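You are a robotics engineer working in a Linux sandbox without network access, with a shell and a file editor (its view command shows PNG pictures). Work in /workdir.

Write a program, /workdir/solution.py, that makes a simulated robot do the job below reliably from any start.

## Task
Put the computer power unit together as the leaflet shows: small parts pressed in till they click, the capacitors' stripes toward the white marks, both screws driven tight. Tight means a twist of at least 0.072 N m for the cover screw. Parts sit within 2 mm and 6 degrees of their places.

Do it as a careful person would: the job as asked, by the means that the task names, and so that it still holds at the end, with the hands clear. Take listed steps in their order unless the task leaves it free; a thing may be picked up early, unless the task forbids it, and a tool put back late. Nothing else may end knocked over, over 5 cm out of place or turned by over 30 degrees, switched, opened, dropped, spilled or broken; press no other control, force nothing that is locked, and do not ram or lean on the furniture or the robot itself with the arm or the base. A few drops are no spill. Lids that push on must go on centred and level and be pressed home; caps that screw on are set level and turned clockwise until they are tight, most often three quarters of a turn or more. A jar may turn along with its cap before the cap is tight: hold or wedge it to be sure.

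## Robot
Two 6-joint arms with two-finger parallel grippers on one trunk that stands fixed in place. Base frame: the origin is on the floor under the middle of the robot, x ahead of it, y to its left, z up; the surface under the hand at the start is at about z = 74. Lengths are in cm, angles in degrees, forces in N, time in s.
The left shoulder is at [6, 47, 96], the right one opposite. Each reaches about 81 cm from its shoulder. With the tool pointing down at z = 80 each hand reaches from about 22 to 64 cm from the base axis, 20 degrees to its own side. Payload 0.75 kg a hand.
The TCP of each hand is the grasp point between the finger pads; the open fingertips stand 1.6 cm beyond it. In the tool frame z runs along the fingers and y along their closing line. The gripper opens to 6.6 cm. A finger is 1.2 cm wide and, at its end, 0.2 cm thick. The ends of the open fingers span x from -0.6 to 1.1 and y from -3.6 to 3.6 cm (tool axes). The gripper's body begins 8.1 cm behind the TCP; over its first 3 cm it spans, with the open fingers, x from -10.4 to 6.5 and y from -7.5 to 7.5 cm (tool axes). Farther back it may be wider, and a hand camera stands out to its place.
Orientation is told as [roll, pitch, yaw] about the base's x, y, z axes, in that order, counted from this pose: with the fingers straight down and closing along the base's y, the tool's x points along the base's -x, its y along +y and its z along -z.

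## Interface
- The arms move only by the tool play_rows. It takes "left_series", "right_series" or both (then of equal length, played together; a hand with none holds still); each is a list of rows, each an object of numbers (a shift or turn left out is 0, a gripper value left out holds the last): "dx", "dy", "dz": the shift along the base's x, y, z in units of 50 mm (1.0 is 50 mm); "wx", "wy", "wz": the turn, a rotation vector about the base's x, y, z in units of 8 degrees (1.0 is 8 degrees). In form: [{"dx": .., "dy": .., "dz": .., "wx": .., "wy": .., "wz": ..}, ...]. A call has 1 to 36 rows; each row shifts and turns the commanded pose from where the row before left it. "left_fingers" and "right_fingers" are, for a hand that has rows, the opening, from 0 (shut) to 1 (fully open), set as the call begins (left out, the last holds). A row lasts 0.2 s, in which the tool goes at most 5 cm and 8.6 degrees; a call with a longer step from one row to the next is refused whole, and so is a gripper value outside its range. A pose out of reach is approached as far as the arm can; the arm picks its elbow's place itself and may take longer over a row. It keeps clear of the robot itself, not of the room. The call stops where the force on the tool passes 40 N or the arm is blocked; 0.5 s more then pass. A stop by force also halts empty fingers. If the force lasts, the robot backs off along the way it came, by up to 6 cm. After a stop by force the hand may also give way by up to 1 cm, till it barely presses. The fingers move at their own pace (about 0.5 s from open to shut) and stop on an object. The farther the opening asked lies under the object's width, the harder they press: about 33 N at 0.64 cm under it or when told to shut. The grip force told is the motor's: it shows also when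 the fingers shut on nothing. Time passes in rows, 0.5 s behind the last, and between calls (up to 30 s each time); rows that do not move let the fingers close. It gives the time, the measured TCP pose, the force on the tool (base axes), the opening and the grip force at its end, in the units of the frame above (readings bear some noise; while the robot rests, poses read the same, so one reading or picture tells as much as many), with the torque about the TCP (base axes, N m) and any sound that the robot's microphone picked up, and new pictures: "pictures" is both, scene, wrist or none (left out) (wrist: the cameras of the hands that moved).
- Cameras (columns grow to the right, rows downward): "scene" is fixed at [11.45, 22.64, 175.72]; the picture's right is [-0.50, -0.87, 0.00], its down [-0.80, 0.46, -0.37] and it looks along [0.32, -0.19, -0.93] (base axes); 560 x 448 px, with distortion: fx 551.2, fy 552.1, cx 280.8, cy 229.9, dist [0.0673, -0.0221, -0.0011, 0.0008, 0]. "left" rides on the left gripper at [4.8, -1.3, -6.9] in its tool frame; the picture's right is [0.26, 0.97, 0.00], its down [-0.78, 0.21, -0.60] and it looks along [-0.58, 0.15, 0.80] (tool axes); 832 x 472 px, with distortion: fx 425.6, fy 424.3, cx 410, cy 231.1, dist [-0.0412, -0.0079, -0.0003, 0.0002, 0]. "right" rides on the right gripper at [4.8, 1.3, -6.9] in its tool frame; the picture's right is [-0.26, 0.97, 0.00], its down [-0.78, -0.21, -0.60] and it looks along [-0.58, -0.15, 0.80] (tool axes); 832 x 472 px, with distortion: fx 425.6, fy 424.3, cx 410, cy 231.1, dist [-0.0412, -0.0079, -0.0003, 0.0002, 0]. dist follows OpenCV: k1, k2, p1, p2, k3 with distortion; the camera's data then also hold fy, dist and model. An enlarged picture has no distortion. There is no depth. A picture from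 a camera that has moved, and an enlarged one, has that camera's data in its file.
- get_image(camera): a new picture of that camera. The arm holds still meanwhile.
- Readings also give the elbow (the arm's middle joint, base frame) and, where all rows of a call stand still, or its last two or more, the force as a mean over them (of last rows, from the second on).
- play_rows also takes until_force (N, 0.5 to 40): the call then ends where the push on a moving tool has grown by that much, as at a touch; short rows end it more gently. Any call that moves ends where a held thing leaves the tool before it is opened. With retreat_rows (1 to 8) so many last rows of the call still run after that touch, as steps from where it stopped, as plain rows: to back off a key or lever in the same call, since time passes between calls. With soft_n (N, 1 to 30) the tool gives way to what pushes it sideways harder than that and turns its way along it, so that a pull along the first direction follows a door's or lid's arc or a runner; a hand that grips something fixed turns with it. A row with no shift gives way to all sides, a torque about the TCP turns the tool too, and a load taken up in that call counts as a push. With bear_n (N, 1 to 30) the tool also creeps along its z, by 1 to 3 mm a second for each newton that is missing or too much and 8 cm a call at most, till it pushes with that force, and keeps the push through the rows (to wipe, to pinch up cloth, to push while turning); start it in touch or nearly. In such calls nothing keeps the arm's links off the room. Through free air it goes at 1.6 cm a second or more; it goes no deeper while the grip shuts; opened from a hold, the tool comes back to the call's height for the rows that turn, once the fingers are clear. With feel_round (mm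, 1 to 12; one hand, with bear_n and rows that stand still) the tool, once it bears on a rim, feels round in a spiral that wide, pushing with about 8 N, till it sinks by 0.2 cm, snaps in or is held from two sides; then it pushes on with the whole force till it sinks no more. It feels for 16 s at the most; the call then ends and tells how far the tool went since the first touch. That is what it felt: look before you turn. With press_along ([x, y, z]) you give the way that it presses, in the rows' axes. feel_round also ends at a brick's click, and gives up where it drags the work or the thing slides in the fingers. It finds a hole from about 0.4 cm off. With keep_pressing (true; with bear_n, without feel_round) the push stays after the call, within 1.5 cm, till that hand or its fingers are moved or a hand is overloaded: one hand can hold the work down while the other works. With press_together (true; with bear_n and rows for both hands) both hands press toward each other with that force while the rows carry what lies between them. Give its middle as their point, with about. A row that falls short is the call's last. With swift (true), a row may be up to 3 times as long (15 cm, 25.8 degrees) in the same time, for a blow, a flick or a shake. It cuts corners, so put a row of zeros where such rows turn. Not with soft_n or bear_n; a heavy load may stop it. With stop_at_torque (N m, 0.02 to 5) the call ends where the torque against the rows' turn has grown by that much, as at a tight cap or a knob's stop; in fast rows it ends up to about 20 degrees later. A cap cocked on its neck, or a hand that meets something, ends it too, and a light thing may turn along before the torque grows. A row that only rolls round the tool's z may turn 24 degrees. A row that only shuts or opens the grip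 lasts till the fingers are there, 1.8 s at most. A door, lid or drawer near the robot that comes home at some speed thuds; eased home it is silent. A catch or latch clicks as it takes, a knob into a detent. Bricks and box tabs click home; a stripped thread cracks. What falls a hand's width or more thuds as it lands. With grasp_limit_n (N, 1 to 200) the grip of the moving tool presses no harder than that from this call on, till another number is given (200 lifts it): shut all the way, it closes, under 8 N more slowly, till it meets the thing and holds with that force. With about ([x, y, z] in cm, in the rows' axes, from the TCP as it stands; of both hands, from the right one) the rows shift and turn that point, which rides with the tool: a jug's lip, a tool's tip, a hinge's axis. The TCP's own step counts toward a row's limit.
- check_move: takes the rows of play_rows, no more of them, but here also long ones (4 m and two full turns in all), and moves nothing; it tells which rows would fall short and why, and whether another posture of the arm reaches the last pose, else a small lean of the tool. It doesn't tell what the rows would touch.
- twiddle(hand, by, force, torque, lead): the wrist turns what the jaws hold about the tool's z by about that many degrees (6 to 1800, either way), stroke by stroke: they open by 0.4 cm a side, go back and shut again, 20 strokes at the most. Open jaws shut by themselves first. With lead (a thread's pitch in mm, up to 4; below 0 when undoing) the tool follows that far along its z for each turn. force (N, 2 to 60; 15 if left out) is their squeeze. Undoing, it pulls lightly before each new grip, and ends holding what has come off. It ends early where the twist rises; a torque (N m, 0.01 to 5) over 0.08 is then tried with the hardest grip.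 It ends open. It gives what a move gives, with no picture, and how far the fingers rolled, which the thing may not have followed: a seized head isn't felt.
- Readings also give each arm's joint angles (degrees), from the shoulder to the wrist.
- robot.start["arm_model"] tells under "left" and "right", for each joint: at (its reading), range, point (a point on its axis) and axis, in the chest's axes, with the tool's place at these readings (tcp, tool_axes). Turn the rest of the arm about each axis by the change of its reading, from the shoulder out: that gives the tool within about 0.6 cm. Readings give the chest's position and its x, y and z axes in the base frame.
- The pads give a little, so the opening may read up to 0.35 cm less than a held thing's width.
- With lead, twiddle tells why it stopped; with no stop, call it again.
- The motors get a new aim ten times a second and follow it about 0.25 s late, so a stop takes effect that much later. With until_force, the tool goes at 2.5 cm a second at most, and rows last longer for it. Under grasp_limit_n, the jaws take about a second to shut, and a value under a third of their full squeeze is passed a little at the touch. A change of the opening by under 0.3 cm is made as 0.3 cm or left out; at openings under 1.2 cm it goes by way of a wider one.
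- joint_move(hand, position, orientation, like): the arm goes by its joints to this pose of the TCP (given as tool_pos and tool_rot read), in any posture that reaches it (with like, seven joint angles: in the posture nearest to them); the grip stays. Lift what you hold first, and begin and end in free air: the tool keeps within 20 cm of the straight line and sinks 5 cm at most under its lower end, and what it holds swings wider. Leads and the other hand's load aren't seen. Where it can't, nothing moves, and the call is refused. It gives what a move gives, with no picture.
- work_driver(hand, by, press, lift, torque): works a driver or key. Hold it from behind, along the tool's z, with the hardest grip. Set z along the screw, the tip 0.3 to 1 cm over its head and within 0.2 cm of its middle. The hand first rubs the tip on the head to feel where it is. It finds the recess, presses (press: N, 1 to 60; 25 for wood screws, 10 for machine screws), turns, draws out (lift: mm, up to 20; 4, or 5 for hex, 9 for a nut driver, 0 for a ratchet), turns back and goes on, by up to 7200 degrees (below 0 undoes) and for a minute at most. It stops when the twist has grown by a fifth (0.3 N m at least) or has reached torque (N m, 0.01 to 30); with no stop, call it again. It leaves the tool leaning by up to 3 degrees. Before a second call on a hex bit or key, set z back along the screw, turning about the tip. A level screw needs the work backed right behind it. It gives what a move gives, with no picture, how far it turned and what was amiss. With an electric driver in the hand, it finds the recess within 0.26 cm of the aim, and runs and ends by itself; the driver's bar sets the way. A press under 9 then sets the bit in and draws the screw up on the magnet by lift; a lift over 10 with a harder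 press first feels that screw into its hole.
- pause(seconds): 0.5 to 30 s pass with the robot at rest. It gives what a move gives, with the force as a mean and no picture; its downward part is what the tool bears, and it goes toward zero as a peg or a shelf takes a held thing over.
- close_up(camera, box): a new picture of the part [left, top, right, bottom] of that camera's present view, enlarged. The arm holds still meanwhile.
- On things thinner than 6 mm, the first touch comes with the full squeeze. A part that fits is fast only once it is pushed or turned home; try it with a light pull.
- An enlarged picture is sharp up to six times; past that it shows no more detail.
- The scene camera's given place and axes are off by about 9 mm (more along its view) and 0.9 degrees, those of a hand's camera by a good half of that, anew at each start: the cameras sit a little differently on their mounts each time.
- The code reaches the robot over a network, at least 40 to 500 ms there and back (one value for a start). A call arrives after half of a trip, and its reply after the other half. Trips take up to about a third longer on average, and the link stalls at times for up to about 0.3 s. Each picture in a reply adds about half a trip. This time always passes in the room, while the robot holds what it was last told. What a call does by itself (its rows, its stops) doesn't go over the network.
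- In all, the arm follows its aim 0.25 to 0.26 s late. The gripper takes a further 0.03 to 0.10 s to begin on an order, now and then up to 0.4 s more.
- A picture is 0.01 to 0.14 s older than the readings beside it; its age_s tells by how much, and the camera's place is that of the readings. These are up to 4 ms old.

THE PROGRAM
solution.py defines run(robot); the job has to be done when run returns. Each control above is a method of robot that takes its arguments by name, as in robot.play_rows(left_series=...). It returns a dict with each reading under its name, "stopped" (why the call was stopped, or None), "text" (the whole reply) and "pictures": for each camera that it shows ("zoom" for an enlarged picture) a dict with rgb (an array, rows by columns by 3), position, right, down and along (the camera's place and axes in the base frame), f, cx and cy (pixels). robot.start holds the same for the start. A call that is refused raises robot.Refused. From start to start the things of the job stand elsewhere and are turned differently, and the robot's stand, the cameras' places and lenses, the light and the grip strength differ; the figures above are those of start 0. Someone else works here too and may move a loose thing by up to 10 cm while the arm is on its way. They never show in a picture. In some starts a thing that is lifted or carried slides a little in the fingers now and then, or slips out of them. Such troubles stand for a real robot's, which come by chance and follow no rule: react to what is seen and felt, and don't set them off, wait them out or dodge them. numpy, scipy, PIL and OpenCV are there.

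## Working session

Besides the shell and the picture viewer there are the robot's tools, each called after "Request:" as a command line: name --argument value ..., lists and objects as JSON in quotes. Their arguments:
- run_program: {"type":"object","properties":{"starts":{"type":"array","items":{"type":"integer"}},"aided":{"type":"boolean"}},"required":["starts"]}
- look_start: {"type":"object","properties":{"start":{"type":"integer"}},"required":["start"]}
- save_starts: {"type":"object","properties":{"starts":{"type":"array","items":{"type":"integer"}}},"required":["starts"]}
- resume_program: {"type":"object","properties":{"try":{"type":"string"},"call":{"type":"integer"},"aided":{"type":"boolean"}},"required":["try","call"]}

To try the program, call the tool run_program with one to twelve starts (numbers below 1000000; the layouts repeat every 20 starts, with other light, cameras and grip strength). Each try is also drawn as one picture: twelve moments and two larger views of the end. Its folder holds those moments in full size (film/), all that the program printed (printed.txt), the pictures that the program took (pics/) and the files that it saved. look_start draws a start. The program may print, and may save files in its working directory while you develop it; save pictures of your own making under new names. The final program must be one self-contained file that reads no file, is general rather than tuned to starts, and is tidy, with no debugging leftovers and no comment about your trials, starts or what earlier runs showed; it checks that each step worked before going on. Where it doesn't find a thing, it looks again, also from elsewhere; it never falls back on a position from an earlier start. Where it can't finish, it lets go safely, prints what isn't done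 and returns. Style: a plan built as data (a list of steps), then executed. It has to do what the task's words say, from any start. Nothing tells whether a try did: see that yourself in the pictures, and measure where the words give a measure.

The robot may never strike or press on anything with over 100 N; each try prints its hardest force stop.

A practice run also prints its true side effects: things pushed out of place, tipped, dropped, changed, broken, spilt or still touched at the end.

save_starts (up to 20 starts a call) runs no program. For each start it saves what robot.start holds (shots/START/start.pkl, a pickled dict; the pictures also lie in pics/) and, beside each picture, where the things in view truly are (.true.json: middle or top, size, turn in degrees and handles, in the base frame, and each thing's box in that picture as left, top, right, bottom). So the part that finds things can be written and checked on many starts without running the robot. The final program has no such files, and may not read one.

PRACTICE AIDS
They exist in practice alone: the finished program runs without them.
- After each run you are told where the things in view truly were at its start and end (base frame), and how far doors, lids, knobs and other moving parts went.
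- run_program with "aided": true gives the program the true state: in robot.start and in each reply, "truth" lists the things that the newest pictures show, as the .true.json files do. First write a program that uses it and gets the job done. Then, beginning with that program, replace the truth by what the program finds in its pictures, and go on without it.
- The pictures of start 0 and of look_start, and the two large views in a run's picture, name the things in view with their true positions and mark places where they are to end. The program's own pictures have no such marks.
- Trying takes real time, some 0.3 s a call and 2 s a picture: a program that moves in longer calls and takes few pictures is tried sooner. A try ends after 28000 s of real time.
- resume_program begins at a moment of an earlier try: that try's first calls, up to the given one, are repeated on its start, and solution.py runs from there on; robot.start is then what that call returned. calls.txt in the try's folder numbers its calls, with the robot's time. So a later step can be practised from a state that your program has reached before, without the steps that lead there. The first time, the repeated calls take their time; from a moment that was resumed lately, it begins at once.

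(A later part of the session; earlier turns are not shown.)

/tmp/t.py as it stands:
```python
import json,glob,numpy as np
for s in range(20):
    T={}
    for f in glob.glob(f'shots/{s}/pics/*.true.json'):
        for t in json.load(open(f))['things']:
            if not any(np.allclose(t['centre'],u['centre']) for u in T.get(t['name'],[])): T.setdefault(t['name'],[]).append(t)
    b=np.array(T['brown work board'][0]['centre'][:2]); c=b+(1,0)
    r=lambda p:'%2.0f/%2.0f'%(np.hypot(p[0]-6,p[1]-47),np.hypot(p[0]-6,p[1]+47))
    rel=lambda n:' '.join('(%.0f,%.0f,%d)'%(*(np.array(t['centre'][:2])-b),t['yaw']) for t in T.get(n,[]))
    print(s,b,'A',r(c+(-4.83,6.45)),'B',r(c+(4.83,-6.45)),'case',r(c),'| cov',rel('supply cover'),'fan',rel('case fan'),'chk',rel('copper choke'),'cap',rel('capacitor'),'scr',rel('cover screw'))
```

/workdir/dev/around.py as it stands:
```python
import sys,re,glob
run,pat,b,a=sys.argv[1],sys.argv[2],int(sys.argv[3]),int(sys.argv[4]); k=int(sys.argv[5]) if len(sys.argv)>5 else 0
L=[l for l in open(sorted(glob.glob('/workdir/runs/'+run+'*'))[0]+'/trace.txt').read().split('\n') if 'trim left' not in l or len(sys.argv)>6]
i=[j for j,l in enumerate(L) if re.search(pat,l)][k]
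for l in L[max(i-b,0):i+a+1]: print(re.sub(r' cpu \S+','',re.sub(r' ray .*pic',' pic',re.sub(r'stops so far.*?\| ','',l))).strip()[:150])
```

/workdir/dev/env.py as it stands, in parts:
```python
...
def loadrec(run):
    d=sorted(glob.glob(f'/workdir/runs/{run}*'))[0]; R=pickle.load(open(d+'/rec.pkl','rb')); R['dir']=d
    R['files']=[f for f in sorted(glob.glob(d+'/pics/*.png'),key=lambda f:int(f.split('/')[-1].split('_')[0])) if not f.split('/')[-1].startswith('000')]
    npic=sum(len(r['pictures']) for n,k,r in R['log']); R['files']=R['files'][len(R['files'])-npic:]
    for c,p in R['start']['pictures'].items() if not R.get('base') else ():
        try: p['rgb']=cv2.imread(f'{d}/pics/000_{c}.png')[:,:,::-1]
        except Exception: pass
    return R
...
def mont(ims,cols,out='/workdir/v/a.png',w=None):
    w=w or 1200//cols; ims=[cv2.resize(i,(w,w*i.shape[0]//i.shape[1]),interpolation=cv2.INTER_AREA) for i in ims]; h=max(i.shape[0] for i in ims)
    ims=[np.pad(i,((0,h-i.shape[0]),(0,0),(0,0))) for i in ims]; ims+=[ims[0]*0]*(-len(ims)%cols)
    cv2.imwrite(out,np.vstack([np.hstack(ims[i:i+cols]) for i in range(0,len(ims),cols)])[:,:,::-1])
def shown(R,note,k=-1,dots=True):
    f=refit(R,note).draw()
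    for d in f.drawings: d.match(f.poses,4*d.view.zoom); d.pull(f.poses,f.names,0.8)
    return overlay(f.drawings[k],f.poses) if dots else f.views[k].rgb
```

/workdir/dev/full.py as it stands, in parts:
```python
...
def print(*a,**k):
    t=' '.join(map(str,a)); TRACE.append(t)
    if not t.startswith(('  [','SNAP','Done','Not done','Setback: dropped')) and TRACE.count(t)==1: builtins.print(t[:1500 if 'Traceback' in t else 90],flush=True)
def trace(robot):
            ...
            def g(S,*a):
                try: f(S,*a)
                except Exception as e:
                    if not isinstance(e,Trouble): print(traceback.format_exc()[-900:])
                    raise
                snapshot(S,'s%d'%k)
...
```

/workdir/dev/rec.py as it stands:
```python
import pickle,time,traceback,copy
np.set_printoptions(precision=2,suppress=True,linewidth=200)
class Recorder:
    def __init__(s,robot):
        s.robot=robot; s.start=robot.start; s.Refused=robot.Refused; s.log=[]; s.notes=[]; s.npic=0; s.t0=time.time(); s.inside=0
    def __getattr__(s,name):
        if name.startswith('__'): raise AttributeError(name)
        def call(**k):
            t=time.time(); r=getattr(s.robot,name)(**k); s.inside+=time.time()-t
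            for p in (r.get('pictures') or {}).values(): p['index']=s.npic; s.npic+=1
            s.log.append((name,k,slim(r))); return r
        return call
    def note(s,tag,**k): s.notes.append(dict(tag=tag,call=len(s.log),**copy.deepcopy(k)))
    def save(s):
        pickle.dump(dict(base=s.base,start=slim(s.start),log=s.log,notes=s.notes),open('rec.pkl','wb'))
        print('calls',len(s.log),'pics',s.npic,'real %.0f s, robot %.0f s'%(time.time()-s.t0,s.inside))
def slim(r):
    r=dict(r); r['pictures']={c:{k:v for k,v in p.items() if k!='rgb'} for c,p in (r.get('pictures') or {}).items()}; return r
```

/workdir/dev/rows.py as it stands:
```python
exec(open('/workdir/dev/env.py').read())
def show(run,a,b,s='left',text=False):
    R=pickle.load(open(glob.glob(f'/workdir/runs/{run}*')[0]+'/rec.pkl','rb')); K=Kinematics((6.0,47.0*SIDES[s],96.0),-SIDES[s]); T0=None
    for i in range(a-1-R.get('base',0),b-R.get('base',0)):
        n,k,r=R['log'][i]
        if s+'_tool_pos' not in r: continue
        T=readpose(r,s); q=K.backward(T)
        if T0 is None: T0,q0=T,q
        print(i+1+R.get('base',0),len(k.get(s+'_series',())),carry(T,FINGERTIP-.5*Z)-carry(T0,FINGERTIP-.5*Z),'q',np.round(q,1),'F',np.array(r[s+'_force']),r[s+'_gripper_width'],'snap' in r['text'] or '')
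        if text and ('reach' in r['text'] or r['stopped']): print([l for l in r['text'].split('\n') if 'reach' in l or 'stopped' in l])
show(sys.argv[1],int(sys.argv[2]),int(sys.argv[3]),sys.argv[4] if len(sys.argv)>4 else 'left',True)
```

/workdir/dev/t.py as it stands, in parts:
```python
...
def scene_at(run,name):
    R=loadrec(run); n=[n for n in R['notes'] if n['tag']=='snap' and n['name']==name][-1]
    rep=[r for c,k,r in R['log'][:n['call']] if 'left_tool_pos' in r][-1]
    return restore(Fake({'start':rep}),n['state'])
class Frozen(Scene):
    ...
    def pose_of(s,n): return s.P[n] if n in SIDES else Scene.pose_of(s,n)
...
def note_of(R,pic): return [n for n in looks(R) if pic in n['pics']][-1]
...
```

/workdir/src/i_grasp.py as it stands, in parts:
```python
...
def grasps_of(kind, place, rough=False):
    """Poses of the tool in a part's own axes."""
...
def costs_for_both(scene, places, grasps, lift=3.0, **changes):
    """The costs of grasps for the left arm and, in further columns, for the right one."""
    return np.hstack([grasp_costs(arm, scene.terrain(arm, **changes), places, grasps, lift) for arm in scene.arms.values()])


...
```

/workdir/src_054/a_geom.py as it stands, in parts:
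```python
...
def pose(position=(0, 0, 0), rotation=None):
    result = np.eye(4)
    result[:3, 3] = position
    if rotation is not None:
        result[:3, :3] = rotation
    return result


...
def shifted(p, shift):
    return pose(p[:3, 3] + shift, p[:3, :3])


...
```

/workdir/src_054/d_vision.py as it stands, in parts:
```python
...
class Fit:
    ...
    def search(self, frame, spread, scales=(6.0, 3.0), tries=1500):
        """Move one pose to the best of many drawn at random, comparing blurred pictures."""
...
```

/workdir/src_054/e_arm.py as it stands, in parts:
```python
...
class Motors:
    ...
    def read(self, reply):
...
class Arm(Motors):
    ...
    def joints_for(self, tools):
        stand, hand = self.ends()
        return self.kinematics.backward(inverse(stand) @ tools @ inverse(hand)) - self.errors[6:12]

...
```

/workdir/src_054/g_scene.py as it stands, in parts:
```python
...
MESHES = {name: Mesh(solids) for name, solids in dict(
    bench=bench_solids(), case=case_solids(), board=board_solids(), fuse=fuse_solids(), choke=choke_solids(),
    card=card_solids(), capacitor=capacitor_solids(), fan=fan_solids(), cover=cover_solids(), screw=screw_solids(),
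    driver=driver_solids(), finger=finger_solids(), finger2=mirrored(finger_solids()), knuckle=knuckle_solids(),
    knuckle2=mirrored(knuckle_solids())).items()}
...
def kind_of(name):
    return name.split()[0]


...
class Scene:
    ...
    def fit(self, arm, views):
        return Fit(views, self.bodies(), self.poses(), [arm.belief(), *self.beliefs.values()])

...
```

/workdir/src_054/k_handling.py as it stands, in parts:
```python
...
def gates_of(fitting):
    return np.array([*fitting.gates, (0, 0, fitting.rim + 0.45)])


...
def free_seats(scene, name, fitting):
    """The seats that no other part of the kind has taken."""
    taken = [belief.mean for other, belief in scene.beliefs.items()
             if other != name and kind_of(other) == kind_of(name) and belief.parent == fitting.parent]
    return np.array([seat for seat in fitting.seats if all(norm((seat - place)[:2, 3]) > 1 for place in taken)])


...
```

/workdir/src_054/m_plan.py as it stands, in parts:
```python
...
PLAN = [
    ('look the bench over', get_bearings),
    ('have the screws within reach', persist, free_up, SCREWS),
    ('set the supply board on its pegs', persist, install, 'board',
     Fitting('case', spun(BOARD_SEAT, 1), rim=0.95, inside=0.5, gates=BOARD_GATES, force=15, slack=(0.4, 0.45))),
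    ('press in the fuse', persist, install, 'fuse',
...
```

View /workdir/v/a.png

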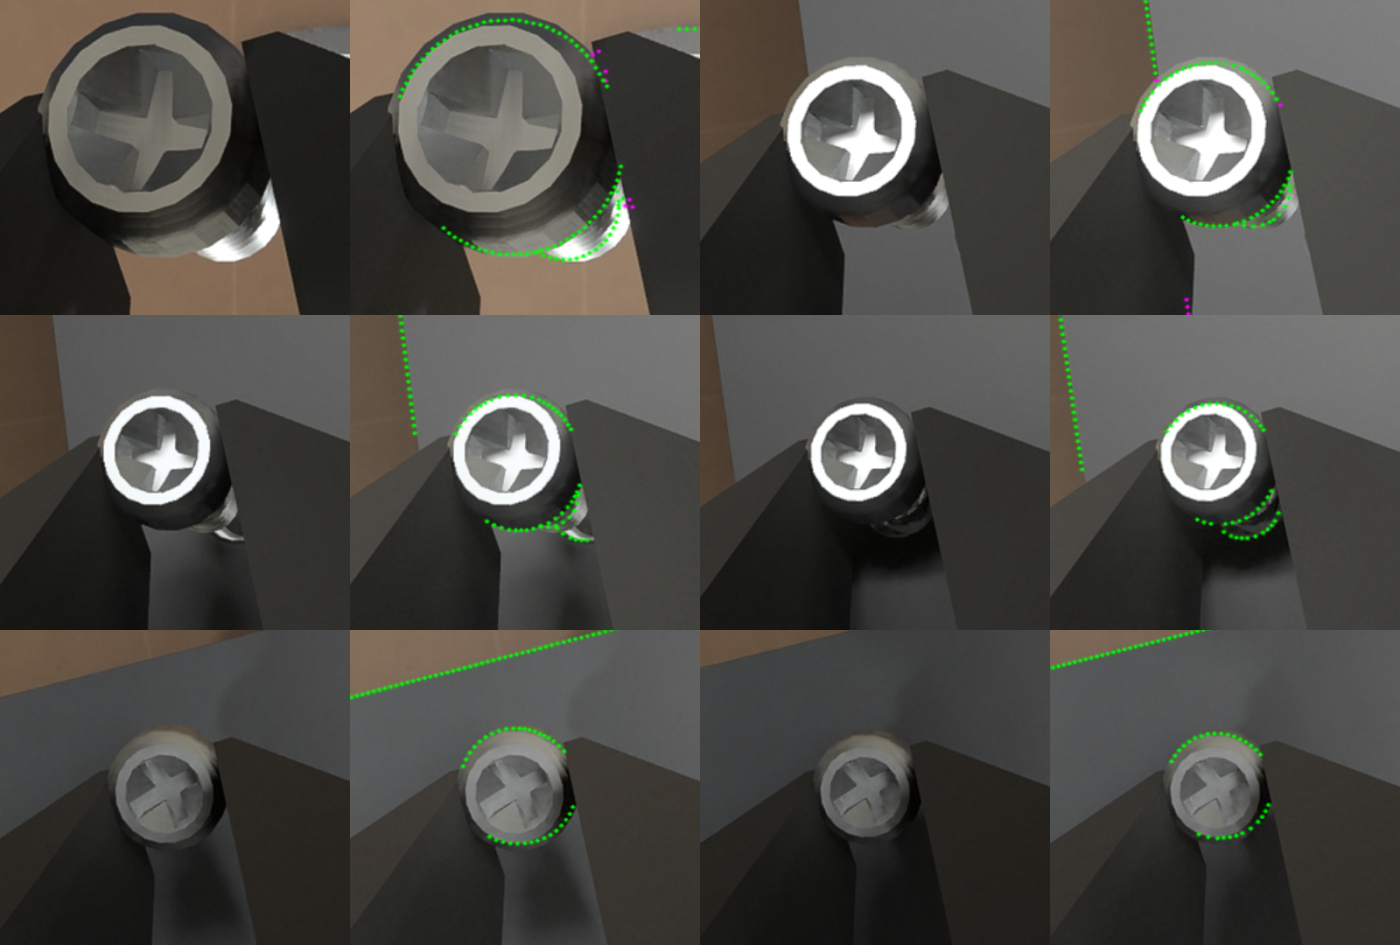

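```bash
cd /workdir && python3 dev/around.py 054_start97 "PLAN board" 4 34 0 1 | cut -c1-140; grep -n "Setback" runs/054_start97/trace.txt
```

```text
SNAP s1 call 65
Done: have the screws within reach.
[67 t108] travel left (4.66 19.45 22.54|58 -149 31) q [20 33 61 30 82 58]
[68 t108] look lw reg 0.82/452 pic 34
[71 t110] PLAN board left lean 15>15 w2.9 final True to (1.00 0.63 1.09|-0 -0 -0)
[72 t114] travel left (6.00 16.95 8.73|119 -119 16) q [ 26  43  69  18  60 108]
[74 t114] look lwz reg 0.79/738 board 0.73/1649 (4.98 17.14 1.39|0 0 -0) pic 36
[75 t117] trim left [ 0.09 -0.12 -0.06 -0.18 -0.23 -0.07]
[76 t117] look lz reg 0.76/358 board 0.75/772 (4.98 17.15 1.41|0 0 0) pic 37
[78 t121] trim left [ 0.01  0.03  0.04 -0.32  0.22  0.15]
[80 t125] trim left [-0.04  0.05 -0.08 -0.42 -0.03 -0.52]
[83 t129] look lz reg 0.79/337 board 0.72/770 (4.79 17.22 3.60|1 1 -1) pic 38
[83 t129] picked board opening 2.97 True slide [ 0.02 -0.07  0.04  0.6  -0.1   0.46]
[85 t135] travel left (1.36 -0.15 15.12|120 -119 16) q [ 44  64  15  12  89 134]
[87 t135] look lwz reg 0.70/596 board 0.74/1448 (-0.06 0.51 11.23|0 0 0) pic 40
[93 t148] trim left [ 0.02  0.07  0.1  -0.03 -0.02 -0.11]
[94 t148] look lz reg 0.82/283 board 0.74/753 (-0.01 0.07 9.53|0 -0 0) pic 41
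[101 t162] PLAY left False: left hand out of reach, approached as far as the arm can: row 2 (row 2: joint 2 at its end (1 is at the shoulder
Setback: the left hand was stopped short of its goal.
[106 t174] travel left (-11.36 1.73 5.93|-15 -165 -0) q [52 54 51 13 83 38]
[108 t174] look lwz reg 0.79/563 board 0.16/1449 (-12.07 1.83 2.26|-0 -2 -102) pic 43
[111 t181] trim left [-0.21  0.31 -1.35  0.59  0.2  -0.07]
[116 t188] look lwz reg 0.65/1116 board 0.22/1611 (-10.99 1.63 0.26|0 1 -101) pic 45
[116 t188] FORGET board
Setback: the board is not where it was.
[119 t197] travel left (-9.95 3.81 21.94|4 -155 21) q [43 40 51 30 93 45]
[121 t197] look lwz reg 0.69/1465 pic 47
[123 t202] travel left (-18.90 1.25 19.21|59 164 21) q [ 68  36  60 -10  90  27]
[125 t202] look lwz reg 0.62/1566 pic 49
[125 t202] fallen board False False up False
[127 t208] travel left (-9.82 3.81 17.52|4 -156 20) q [43 41 57 29 86 42]
[128 t208] look lw reg 0.65/773 pic 50
[130 t211] travel left (-9.13 5.70 15.18|27 -154 6) q [43 43 56 24 89 60]
[131 t211] look lw reg 0.66/654 pic 51
[133 t214] travel left (-10.31 -3.73 15.11|32 -154 26) q [49 47 51 30 75 66]
[134 t214] look lw reg 0.63/631 pic 52
[136 t218] travel left (0.34 9.12 15.16|32 -153 26) q [32 47 52 30 83 50]
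[137 t218] look lw reg 0.78/980 pic 53
[140 t223] travel left (-0.75 -4.54 15.31|86 -139 36) q [ 46  53  40  21  65 103]
44:Setback: the left hand was stopped short of its goal.
50:Setback: the board is not where it was.
118:Setback: the board is not to be found.
186:Setback: the board is not to be found.
254:Setback: the board is not to be found.
322:Setback: the board is not to be found.
```

View /workdir/runs/054_start97/film.png

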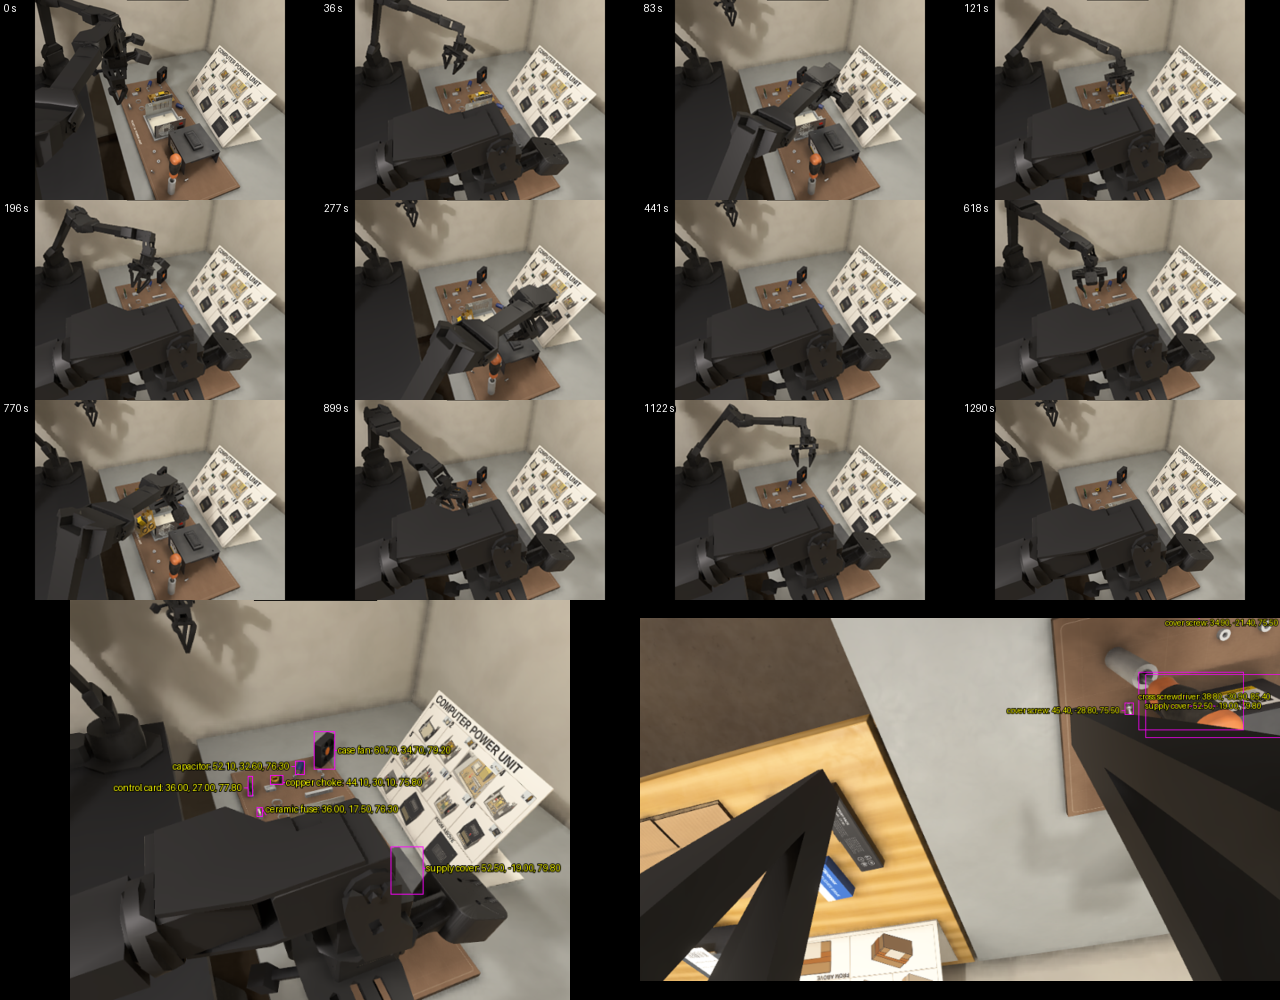

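```bash
cd /workdir && export OMP_NUM_THREADS=1 OPENBLAS_NUM_THREADS=1 && python3 dev/rows.py 054_start97 85 116 | cut -c1-330; grep -n "JOINT_LOW\|JOINT_HIGH\|UPPER_ARM_BEND" src/a_geom.py | head -5; rm -f v/a.png; python3 - <<'E'
exec(open('dev/t.py').read())
R=loadrec('054_start97')
ims=[shown(R,note_of(R,p),k,dots=d) for p,k,d in ((41,-1,False),(43,0,True),(45,0,True),(47,0,False))]
mont(ims,2,w=700)
E
```

```text
85 9 [0. 0. 0.] q [ 43.8  64.   14.5  12.3  88.6 133.7] F [-0.3  1.  -0.8] 2.97 
88 7 [-0.3   0.04 -2.68] q [ 44.   63.1  21.3  12.3  84.5 133. ] F [ 17.6 -16.   -5.6] 2.97 
89 6 [-0.16 -0.23 -1.2 ] q [ 44.   61.6  21.6  12.6  84.  132.9] F [ 3.2 -2.2 -4.5] 2.97 
90 6 [-0.49  0.13 -3.89] q [ 44.   64.7  20.3  12.4  85.1 133.1] F [-2.6  3.6 -7.4] 2.97 
91 8 [-0.   -0.43 -0.69] q [ 44.1  62.2  19.6  12.4  84.6 132.7] F [ 14.9 -13.5  -4. ] 2.97 
92 7 [-0.34 -0.01 -1.46] q [ 44.1  62.2  20.7  12.1  85.3 132.9] F [-12.4  12.6  -3.5] 2.97 
93 5 [-0.26 -0.19 -1.97] q [ 44.1  62.2  21.8  12.4  83.9 133. ] F [-11.8  12.2  -4.1] 2.97 
95 4 [-0.43  0.06 -3.67] q [ 44.1  63.1  23.   12.1  83.3 133.3] F [ 18.2 -18.2  -5.6] 2.97 
96 7 [ 0.07 -0.55  0.62] q [ 44.1  62.1  17.4  12.3  85.9 133.2] F [ 11.6 -11.6  -4.8] 2.97 
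97 9 [-0.49  0.03 -3.24] q [ 44.1  62.5  23.5  12.4  83.2 132.9] F [-6.   4.9 -4.6] 2.97 
98 8 [-0.2  -0.21 -0.15] q [ 44.1  60.3  22.2  12.3  84.  132.9] F [-7.9  7.5 -4.6] 2.97 
99 7 [-0.41  0.04 -3.35] q [ 44.1  62.1  24.5  12.3  82.3 132.7] F [ 0.7 -2.4 -2.8] 2.97 
100 6 [-0.02 -0.44 -0.71] q [ 44.1  65.3  13.3  12.4  88.2 133.9] F [ 3.2 -3.5 -9.2] 2.97 
101 8 [-0.53  0.01 -4.25] q [ 44.1  65.3  19.7  12.5  85.1 134.3] F [-7.7  6.  -1.6] 2.97 
['left hand out of reach, approached as far as the arm can: row 2 (row 2: joint 2 at its end (1 is at the shoulder); short by 0.9 cm and 1.0 degrees)']
102 5 [-0.49  0.03 -3.28] q [ 44.   67.6  13.3  12.5  89.2 135.3] F [ 0.9 -1.  -4.8] 2.97 
103 3 [-0.45 -0.02 -3.75] q [ 44.1  68.   13.3  12.4  88.9 135.3] F [ 0.8 -1.5 -7.8] 2.97 
105 23 [-13.04   2.93  -8.24] q [51.7 54.  49.4 11.3 86.  40.2] F [-1.4  0.9  5.4] 2.97 
106 4 [-13.23   2.52  -9.61] q [51.6 54.5 51.2 12.9 82.7 37.6] F [-6.6  5.8  4.6] 2.97 
109 6 [-13.14   2.38  -9.77] q [51.6 55.6 49.5 12.9 83.8 38.2] F [-11.2  13.8  13.8] 2.97 
110 8 [-13.04   2.34  -9.78] q [51.5 56.3 48.  12.9 84.8 39. ] F [ 0.2  0.3 22.6] 2.97 
111 2 [-13.04   2.34  -9.76] q [51.5 56.4 47.8 12.9 85.1 38.9] F [-11.5  14.7  12.1] 2.97 
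112 7 [-12.11   2.18  -9.97] q [50.8 57.6 45.8 12.9 85.  38.5] F [-7.1 13.8 28.6] 2.97 
113 4 [-12.54   2.46 -12.19] q [51.  59.5 46.6 12.8 83.7 38.6] F [ 5.6 -5.5 15.9] 5.39 
114 11 [-12.83   2.87 -11.35] q [51.1 59.4 45.3 12.5 86.9 39.1] F [ 1.7 -1.4 -5.5] 5.35 
82:UPPER_ARM, UPPER_ARM_BEND, FOREARM, HAND = 30.585, 11.227, 30.0, 19.97
83:JOINT_LOW = np.array([-175.0, -104.0, 2.0, -175.0, -105.0, -175.0])
84:JOINT_HIGH = np.array([175.0, 70.0, 178.0, 175.0, 126.0, 175.0])
98:        elbow = self.shoulder + UPPER_ARM * base @ turn((q[1] + UPPER_ARM_BEND) * Y)[:, 2]
129:        upper = upper - np.radians(UPPER_ARM_BEND)
```

View /workdir/v/a.png

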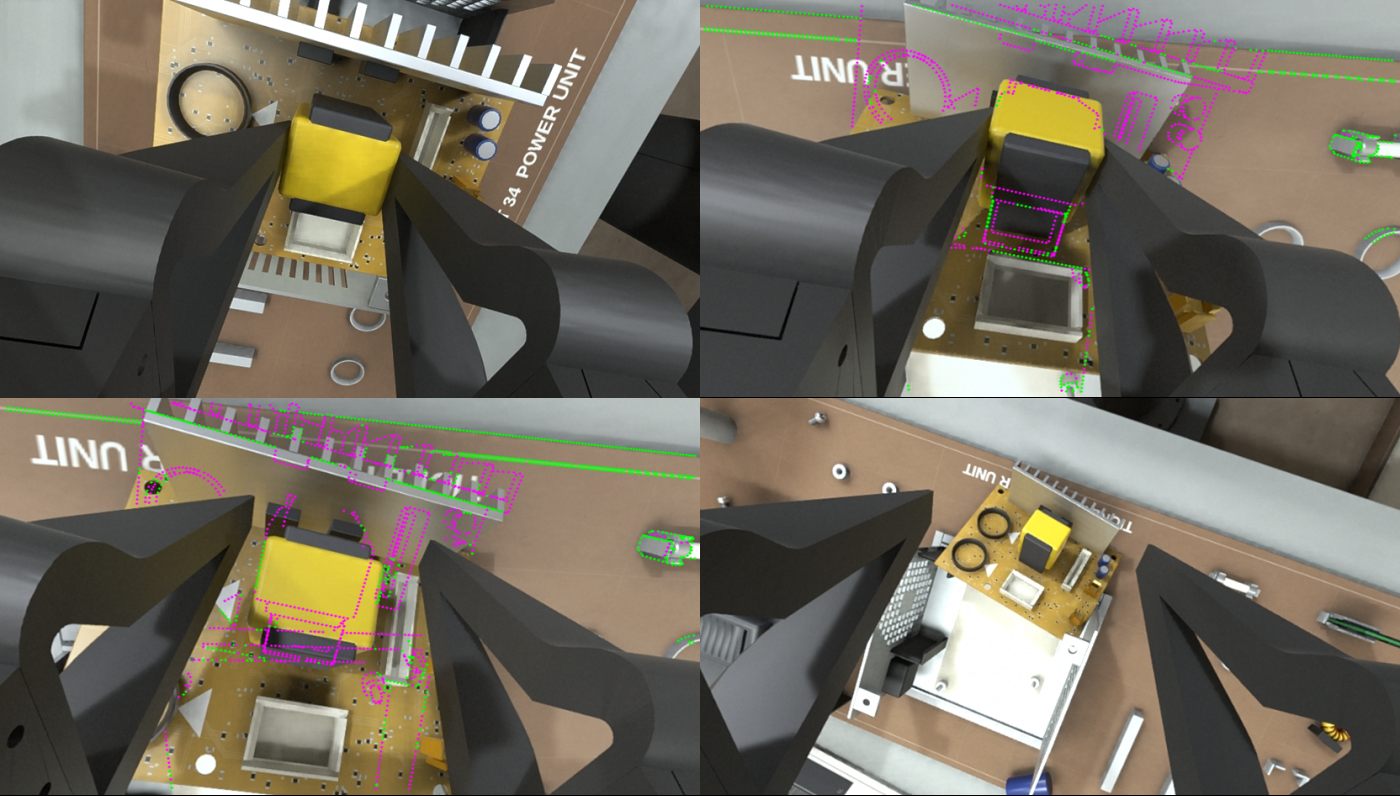

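```bash
cd /workdir && cat > dev/stretch.py <<'E'
import re,glob,collections
out=collections.defaultdict(list)
for d in sorted(glob.glob('runs/0[45]*_start*')):
    if int(d[5:8])<43: continue
    try: L=open(d+'/trace.txt').read().split('\n')
    except: continue
    what=None
    for i,l in enumerate(L):
        m=re.search(r'PLAN (\w+)( \d)? (\w+) lean (\d+)>(\d+)',l)
        if m: what=(m.group(1),m.group(5)); 
        if l.startswith('Done') or l.startswith('Setback'): what=None
        t=re.search(r'\[(\d+) .*travel (\w+) .* q \[\s*(\S+)\s+(\S+)\s+(\S+)',l)
        if t and int(t.group(5))<30:
            nxt=next((int(re.search(r'\[(\d+)',x).group(1)) for x in L[i+1:] if ('touch' in x or 'picked' in x or 'travel' in x)),0)
            out[what[0] if what else 'other'].append('%s:%s%s l%s n%d'%(d[5:].replace('_start','/'),t.group(2)[0],t.group(5),what and what[1],nxt-int(t.group(1))))
for k,v in out.items(): print(k,len(v),'; '.join(v if k!='other' else v[:12]))
E
python3 dev/stretch.py
```

```text
choke 2 043/32:l29 l8 n12; 046/63:l28 l8 n21
other 1 043/34:r28 lNone n79
board 5 043/37:l16 l15 n70; 045/29:l27 l22 n48; 046/57:l27 l15 n52; 049/77:l26 l15 n63; 054/97:l15 l15 n21
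cover 6 043/37:r28 l23 n35; 044/49:r21 l22 n33; 049/68:r16 l22 n15; 049/69:r17 l22 n27; 053/88:r21 l30 n19; 053/89:r27 l23 n36
fan 8 043/39:l26 l30 n33; 043/42:l28 l23 n26; 044/52:r28 l7 n33; 046/59:l24 l30 n29; 049/79:l26 l30 n22; 053/92:r28 l7 n30; 054/102:l29 l22 n30; 054/99:l28 l30 n16
capacitor 4 045/25:l25 l22 n22; 046/58:l19 l15 n14; 046/65:l29 l22 n24; 049/69:l29 l16 n24
```

```bash
cd /workdir && export OMP_NUM_THREADS=1 OPENBLAS_NUM_THREADS=1 && cat > dev/alt.py <<'E'
exec(open('dev/t.py').read())
def alts(run,snap,step,top=6):
    S=scene_at(run,snap); name,fit=PLAN[step][3:]
    goals = pose(fit.drop * Z) @ S.pose_of(fit.parent) @ free_seats(S, name, fit); lift=gates_of(fit)[0][2] + 1.5 - fit.drop
    kind,here=kind_of(name),S.pose_of(name); grasps=grasps_of(kind,here)
    start=costs_for_both(S,here[None],grasps)[0]+np.tile([g.cost for g in grasps],2)
    ends=costs_for_both(S,goals,grasps,lift,without=[name],added=[(MESHES[kind],goals[0])])
    print(run,name)
    for j in np.argsort(ends,axis=None)[:top]:
        r,c=np.unravel_index(j,ends.shape); a=list(S.arms.values())[c//len(grasps)]; g=grasps[c%len(grasps)]; T=goals[r]@g.tool
        print('  ',a.side,'dir',T[:3,2],'x',T[:3,0],'start %.1f end %.1f'%(start[c],ends[r,c]),'q3 %.0f %.0f'%(a.joints_for(T)[2],a.joints_for(shifted(T,lift*Z))[2]),'q2 %.0f'%a.joints_for(T)[1])
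if __name__=='__main__':
    alts('054_start97','s1',2,8); alts('053_start88','s9',10); alts('049_start69','s9',10); alts('054_start99','s7',8);alts('053_start92','s7',8)
E
python3 dev/alt.py
```

```text
054_start97 board
   left dir [ 0.   -0.26 -0.97] x [ 0.   -0.97  0.26] start 0.4 end 0.9 q3 41 29 q2 61
   left dir [ 0.   -0.38 -0.92] x [-0.   -0.92  0.38] start 0.5 end 1.5 q3 53 45 q2 56
   left dir [ 0.   -0.38 -0.92] x [ 0.    0.92 -0.38] start 0.5 end 1.5 q3 51 43 q2 57
   right dir [ 0.    0.38 -0.92] x [-0.    0.92  0.38] start inf end 1.6 q3 49 41 q2 58
   right dir [ 0.    0.38 -0.92] x [ 0.   -0.92 -0.38] start inf end 1.7 q3 45 35 q2 59
   left dir [ 0.   -0.61 -0.79] x [ 0.    0.79 -0.61] start 1.3 end inf q3 66 62 q2 52
   left dir [ 0.   -0.61 -0.79] x [-0.   -0.79  0.61] start 2.3 end inf q3 67 64 q2 52
   left dir [ 0.   -0.71 -0.71] x [ 0.    0.71 -0.71] start 2.0 end inf q3 71 69 q2 51
053_start88 cover
   right dir [-0.    0.5  -0.87] x [0.   0.87 0.5 ] start 2.4 end 0.8 q3 55 44 q2 50
   right dir [-0.    0.5  -0.87] x [0.   0.87 0.5 ] start inf end 0.8 q3 55 44 q2 50
   left dir [-0.01 -0.5  -0.86] x [ 0.   -0.86  0.5 ] start inf end 0.8 q3 57 46 q2 49
   left dir [-0.01 -0.5  -0.86] x [ 0.   -0.86  0.5 ] start inf end 0.8 q3 57 46 q2 49
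   left dir [-0.01 -0.5  -0.86] x [-0.    0.86 -0.5 ] start inf end 0.8 q3 54 42 q2 51
   left dir [-0.01 -0.5  -0.86] x [-0.    0.86 -0.5 ] start inf end 0.8 q3 54 42 q2 51
049_start69 cover
   left dir [-0.   -0.5  -0.87] x [ 0.   -0.87  0.5 ] start inf end 0.8 q3 55 44 q2 50
   left dir [-0.   -0.5  -0.87] x [ 0.   -0.87  0.5 ] start inf end 0.8 q3 55 44 q2 50
   right dir [-0.01  0.5  -0.87] x [0.   0.87 0.5 ] start 1.1 end 0.8 q3 57 46 q2 49
   right dir [-0.01  0.5  -0.87] x [0.   0.87 0.5 ] start 1.1 end 0.8 q3 57 46 q2 49
   right dir [-0.01  0.5  -0.87] x [-0.   -0.87 -0.5 ] start 9.1 end 0.8 q3 54 41 q2 50
   right dir [-0.01  0.5  -0.87] x [-0.   -0.87 -0.5 ] start 9.1 end 0.8 q3 54 41 q2 50
054_start99 fan
   right dir [ 0.  0. -1.] x [1. 0. 0.] start inf end 0.3 q3 62 51 q2 44
   right dir [ 0.  0. -1.] x [1. 0. 0.] start inf end 0.3 q3 62 51 q2 43
   right dir [ 0.  0. -1.] x [-1. -0. -0.] start inf end 0.3 q3 60 49 q2 44
   right dir [ 0.  0. -1.] x [-1. -0. -0.] start inf end 0.3 q3 60 50 q2 44
   right dir [ 0.13  0.   -0.99] x [0.99 0.   0.13] start inf end 0.3 q3 69 60 q2 40
   right dir [ 0.13  0.   -0.99] x [0.99 0.   0.13] start inf end 0.3 q3 69 60 q2 40
053_start92 fan
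   right dir [ 0.25 -0.   -0.97] x [-0.97 -0.   -0.25] start inf end 0.4 q3 59 48 q2 45
   right dir [ 0.25 -0.   -0.97] x [-0.97 -0.   -0.25] start inf end 0.4 q3 59 48 q2 46
   right dir [ 0.25 -0.   -0.97] x [0.97 0.   0.25] start inf end 0.4 q3 60 50 q2 45
   right dir [ 0.25 -0.   -0.97] x [0.97 0.   0.25] start inf end 0.4 q3 60 50 q2 45
   right dir [ 0.13 -0.   -0.99] x [0.99 0.   0.13] start inf end 0.4 q3 51 38 q2 49
   right dir [ 0.13 -0.   -0.99] x [0.99 0.   0.13] start inf end 0.4 q3 51 38 q2 49
```

```bash
cd /workdir && sed -n 1,72p src/c_models.py; sed -n '/def board_solids/,/^def fuse/p' src/c_models.py
```

```text
# ---------------------------------------------------------------- the kit
# The world's origin is the middle of the work board's top, with x away from the
# robot. Each part is drawn as it stands in the finished unit.


BOARD_HOLES = [(-5.61, 4.05), (-5.61, -4.05), (1.83, 4.05), (5.61, -4.05)]
BOARD_SEAT = (0, 0.64, 1.08)
RINGS = [(4.35, 2.67), (4.35, -0.84)]
CHOKE_SOCKET = (-0.57, 2.96)
CARD_SLOT = (-3.38, -0.93)
FUSE_CLIPS = (-5.29, 1.37)
SCREW_HOLE = (-4.83, 6.47)
SPARE_RINGS = [(-5.99, 13.96), (-5.99, 19.97)]
SPARE_SOCKET = (-6.0, 26.5)
SCREW_STANDS = [(-9.01, -13.51), (-9.01, -18.51)]
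DRIVER_STAND = (-9.03, -31.04)
FAN_SLOT = (-2.2, -5.99)


def flared_ring(at, foot, top, height, paint):
    """A ring; foot and top give its inner and outer radius."""
    return lathe([(foot[1], 0), (top[1], height), (top[0], height), (foot[0], 0)], paint, (*at, 0))


def tray(at, levels, paint):
    """An oblong socket; levels give half sizes and height, up the outside and down the inside."""
    points = np.array([(sx * a, sy * b, z) for a, b, z in levels for sx, sy in ((1, -1), (1, 1), (-1, 1), (-1, -1))])
    faces = [(len(points) - 4, len(points) - 3, len(points) - 2), (len(points) - 4, len(points) - 2, len(points) - 1)]
    for a in range(len(points) - 4):
        b = a // 4 * 4 + (a + 1) % 4
        faces += [(a, b, b + 4), (a, b + 4, a + 4)]
    return [(points + (*at, 0), np.array(faces), paint)]


def leaf(half_width, levels, paint):
    """A bent strip; levels give its inner x, outer x and height."""
    return [solid for low, high in zip(levels, levels[1:]) for solid in
            hull([(x, y, level[2]) for level in (low, high) for x in level[:2] for y in (-half_width, half_width)], paint)]


def mirrored(solids):
    return [(points * (1, -1, 1), faces[:, ::-1], paint) for points, faces, paint in solids]


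def bench_solids():
    solids = box((-15, 15), (-38, 38), (-1.15, 0), 'brown')
    solids += twice(sheet_at((14.16, 14.25), (-36, 36), 0.01, 'line'))
    solids += twice(sheet_at((-13, 13), (37.15, 37.25), 0.01, 'line'))
    fence = box((7.37, 8.07), (-7.57, 7.57), (0, 0.54), 'grey')
    fence += box((-8.08, 8.08), (7.62, 8.32), (0, 0.47), 'grey')
    solids += placed(twice(fence), (1, 0, 0))
    solids += placed(twice(box((-4, 4), (2.24, 3.21), (0, 1.12), 'grey')), (6, 16.97, 0))
    for at in SPARE_RINGS:
        solids += flared_ring(at, (1.16, 1.35), (1.3, 1.43), 0.4, 'grey')
    solids += tray(SPARE_SOCKET, [(1.46, 1.07, 0), (1.47, 1.08, 0.68), (1.47, 1.08, 0.68), (1.22, 0.78, 0.22)], 'grey')
    bracket = box((4.07, 4.38), (0.52, 1.63), (0, 0.78), 'grey') + box((3.26, 4.38), (1.33, 1.63), (0, 0.78), 'grey')
    solids += placed(twice(bracket + mirrored(bracket)), (6.03, 27.99, 0))
    for at in SCREW_STANDS:
        solids += flared_ring(at, (0.22, 0.51), (0.22, 0.66), 0.64, 'grey')
    solids += flared_ring(DRIVER_STAND, (0.59, 1.29), (0.76, 1.3), 7.54, 'grey')
    clip = twice(leaf(0.25, [(0.39, 0.52, 0), (0.39, 0.52, 1.11), (0.45, 0.55, 1.36)], 'steel'))
    stop = leaf(0.31, [(1.72, 1.82, 0), (1.72, 1.82, 1.24), (1.75, 1.85, 1.37)], 'steel')
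    solids += placed(twice(placed(clip, (0, 1.3, 0)) + placed(stop, rotation=90 * Z)), (-11.49, 17, 0))
    wall = leaf(1.42, [(0.36, 0.59, 0), (0.36, 0.59, 1.88)], 'grey')
    stop = leaf(0.43, [(1.74, 1.97, 0), (1.74, 1.97, 0.75)], 'grey')
    floor = box((-0.4, 0.4), (-1.75, 1.75), (0, 0.28), 'label')
    return solids + placed(twice(wall + placed(stop, rotation=90 * Z)) + floor, (-11.51, 26.51, 0))


def case_solids():
    solids = box((-7.21, 7.21), (-7.3, 7.3), (0, 0.19), 'steel')
    outline = [(6.94, 0), (6.94, 7.72), (6.61, 8.31)]
def board_solids():
    solids = box((-6.15, 6.15), (-4.6, 4.6), (-0.26, 0), 'ochre')
    for x, y in BOARD_HOLES:
        solids += dot(x, y, 0.01, 0.24, 'hole')
    for x, y in RINGS:
        solids += patch([(x - 1.33, y, 0.01), (x - 2.18, y + 0.75, 0.01), (x - 2.18, y - 0.75, 0.01)], 'white')
        solids += flared_ring((x, y), (1.19, 1.32), (1.24, 1.36), 0.47, 'black')
    solids += tray(CHOKE_SOCKET, [(1.38, 0.91, 0), (1.41, 1.01, 0.63), (1.41, 0.9, 0.63), (1.18, 0.76, 0.06)], 'ivory')
    solids += tray(CARD_SLOT, [(0.39, 1.77, 0), (0.42, 1.92, 0.71), (0.42, 1.92, 0.71), (0.13, 1.72, 0.05)], 'ivory')
    clip = twice(leaf(0.25, [(0.38, 0.51, 0), (0.38, 0.51, 1.12), (0.44, 0.53, 1.32)], 'brass'))
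    stop = leaf(0.3, [(1.71, 1.81, 0), (1.71, 1.81, 1.0), (1.74, 1.83, 1.24)], 'brass')
    solids += placed(twice(placed(clip, (0, 1.3, 0)) + placed(stop, rotation=90 * Z)), (*FUSE_CLIPS, 0))
    solids += rounded_box((-1.55, 1.37), (-1.75, 0.47), (0.53, 3.93), 0.150, 'yellow')
    solids += rounded_box((-1.22, 0.98), (-2.12, 0.83), (0.24, 3.86), 0.100, 'slate')
    solids += box((-1.36, 1.16), (-2.13, 0.76), (0, 0.42), 'black')
    solids += box((-4.57, 4.66), (-3.83, -3.55), (0, 4.22), 'steel')
    for x in np.linspace(-4.48, 4.58, 12):
        solids += box((x - 0.090, x + 0.090), (-4.54, -3.86), (0, 4.2), 'steel')
    for x in (-1.21, 1.22):
        solids += box((x - 0.48, x + 0.48), (-3.51, -3.18), (0.31, 2.01), 'black')
    for x, y in ((-5.29, -1.84), (-4.99, -2.84)):
        solids += post(x, y, 0.35, (0, 0.82), 'blue', 16) + dot(x, y, 1.12, 0.38, 'silver')
    return solids


def fuse_solids():
```

```bash
cd /workdir && sed -n '/^Belief/,$p' src/d_vision.py | sed -n '/^class Fit/,$p'
```

```text
class Fit:
    """Poses that best explain some views, given beliefs about the free ones."""

    def __init__(self, views, bodies, poses, beliefs):
        self.views, self.bodies, self.poses, self.beliefs = views, bodies, dict(poses), beliefs
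        self.names = list(dict.fromkeys(belief.frame for belief in beliefs))
        self.drawings, self.spread = [], None

    def draw(self):
        self.drawings = [Drawing(view, self.bodies, self.poses) for view in self.views]
        return self

    def equations(self, blur=None):
        matrix, vector = np.zeros((6 * len(self.names),) * 2), np.zeros(6 * len(self.names))
        for belief in self.beliefs:
            miss, rows = belief_pull(belief, self.poses, self.names)
            weighed = rows.T @ np.linalg.inv(belief.spread)
            matrix, vector = matrix + weighed @ rows, vector + weighed @ miss
        for drawing in self.drawings if blur else ():
            more = drawing.pull(self.poses, self.names, blur)
            matrix, vector = matrix + more[0], vector + more[1]
        return matrix, vector

    def move(self, step):
        for name, part in zip(self.names, step.reshape(-1, 6)):
            self.poses[name] = nudged(self.poses[name], part)

    def carry_along(self, frame, moved):
        """Put a frame at a new pose, together with the frames that rest on it."""
        change = moved @ inverse(self.poses[frame])
        for name in self.riders(frame):
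            self.poses[name] = change @ self.poses[name]

    def riders(self, frame):
        return [frame] + [name for b in self.beliefs if b.parent == frame for name in self.riders(b.frame)]

    def settle(self, reach, finest=0.8):
        for drawing in self.drawings:
            drawing.match(self.poses, reach * drawing.view.zoom)
        for blur in np.geomspace(max(reach / 2.5, finest), max(finest, reach / 10), 8):
            matrix, vector = self.equations(blur)
            self.move(np.linalg.solve(matrix, vector))
        self.spread = np.linalg.inv(matrix)
        return self

    def refine(self, *reaches):
        for reach in reaches:
            self.draw().settle(reach)
        return self

    def search(self, frame, spread, scales=(6.0, 3.0), tries=1500):
        """Move one pose to the best of many drawn at random, comparing blurred pictures."""
        random = np.random.default_rng(0)
        for scale in scales:
            probes = [self.probe(drawing, frame, scale) for drawing in self.draw().drawings]
            probes = [probe for probe in probes if len(probe[1])]
            if not probes:
                break
            weights = np.linalg.inv(spread)
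            steps = random.multivariate_normal(np.zeros(6), spread, tries)
            steps[0] = 0
            for shrink in (0.3, 0.15, 0.07, 0.0):
                score = sum(self.likeness(steps, *probe) for probe in probes) / len(probes)
                score -= 0.002 * np.einsum('ij,jk,ik->i', steps, weights, steps)
                best = steps[np.argsort(-score)[:20]]
                steps = np.vstack([best, np.repeat(best, tries // 40, 0)])
                steps[20:] += shrink * random.multivariate_normal(np.zeros(6), spread, len(steps) - 20)
            self.carry_along(frame, nudged(self.poses[frame], best[0]))
            spread = spread * 0.16
        return self

    def probe(self, drawing, frame, scale):
        def slopes(image):
            soft = cv2.GaussianBlur(cv2.resize(image, None, fx=0.5, fy=0.5, interpolation=cv2.INTER_AREA), (0, 0), scale / 2)
            slope = np.dstack([cv2.Sobel(soft, cv2.CV_32F, 1, 0), cv2.Sobel(soft, cv2.CV_32F, 0, 1)]) * scale / 8
            return slope / (np.linalg.norm(slope, axis=2, keepdims=True) + 0.06)

        world, local, at = drawing.locate(self.poses)
        share = sum(drawing.share(name) for name in self.riders(frame))
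        drift = drawing.drift(self.poses, local) * share[:, None, None]
        motion = np.concatenate([drift, np.radians(np.cross((world - self.poses[frame][:3, 3])[:, None], drift))], 2)
        moving = np.flatnonzero((share != 0) & drawing.view.holds(at, 2))
        moving = moving[::max(1, len(moving) // 400)]
        expected = slopes(tones(drawing.image()))[tuple((at[moving, ::-1] / 2).astype(int).T)]
        seen = np.pad(slopes(drawing.view.tones), ((1, 1), (1, 1), (0, 0)))
        return seen, at[moving], motion[moving], expected * drawing.trust[moving, None]

    @staticmethod
    def likeness(steps, seen, at, motion, expected):
        moved = (at.ravel() + steps @ motion.reshape(-1, 6).T).reshape(len(steps), -1, 2) / 2 + 1.25
        column = np.clip(moved[..., 0], 0, seen.shape[1] - 1).astype(int)
        row = np.clip(moved[..., 1], 0, seen.shape[0] - 1).astype(int)
        return np.einsum('ijk,jk->i', seen[row, column], expected) / max(np.square(expected).sum(), 1e-6)

    def support(self, *frames):
        """Which share of the edges of some frames' bodies (or of all) was found, and how many there are."""
        found = count = 0.0
        for drawing in self.drawings:
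            mine = np.isin(drawing.frames, frames, invert=not frames)
            found += (drawing.trust * drawing.fit)[mine].sum()
            count += drawing.trust[mine].sum()
        return found / max(count, 1.0), count

    def belief(self, frame, parent='world'):
        """What is now known of a frame, relative to a parent."""
        mean = inverse(self.poses[parent]) @ self.poses[frame]
        rows = belief_pull(Belief(frame, parent, mean, None), self.poses, self.names)[1]
        return Belief(frame, parent, mean, rows @ self.spread @ rows.T)
```

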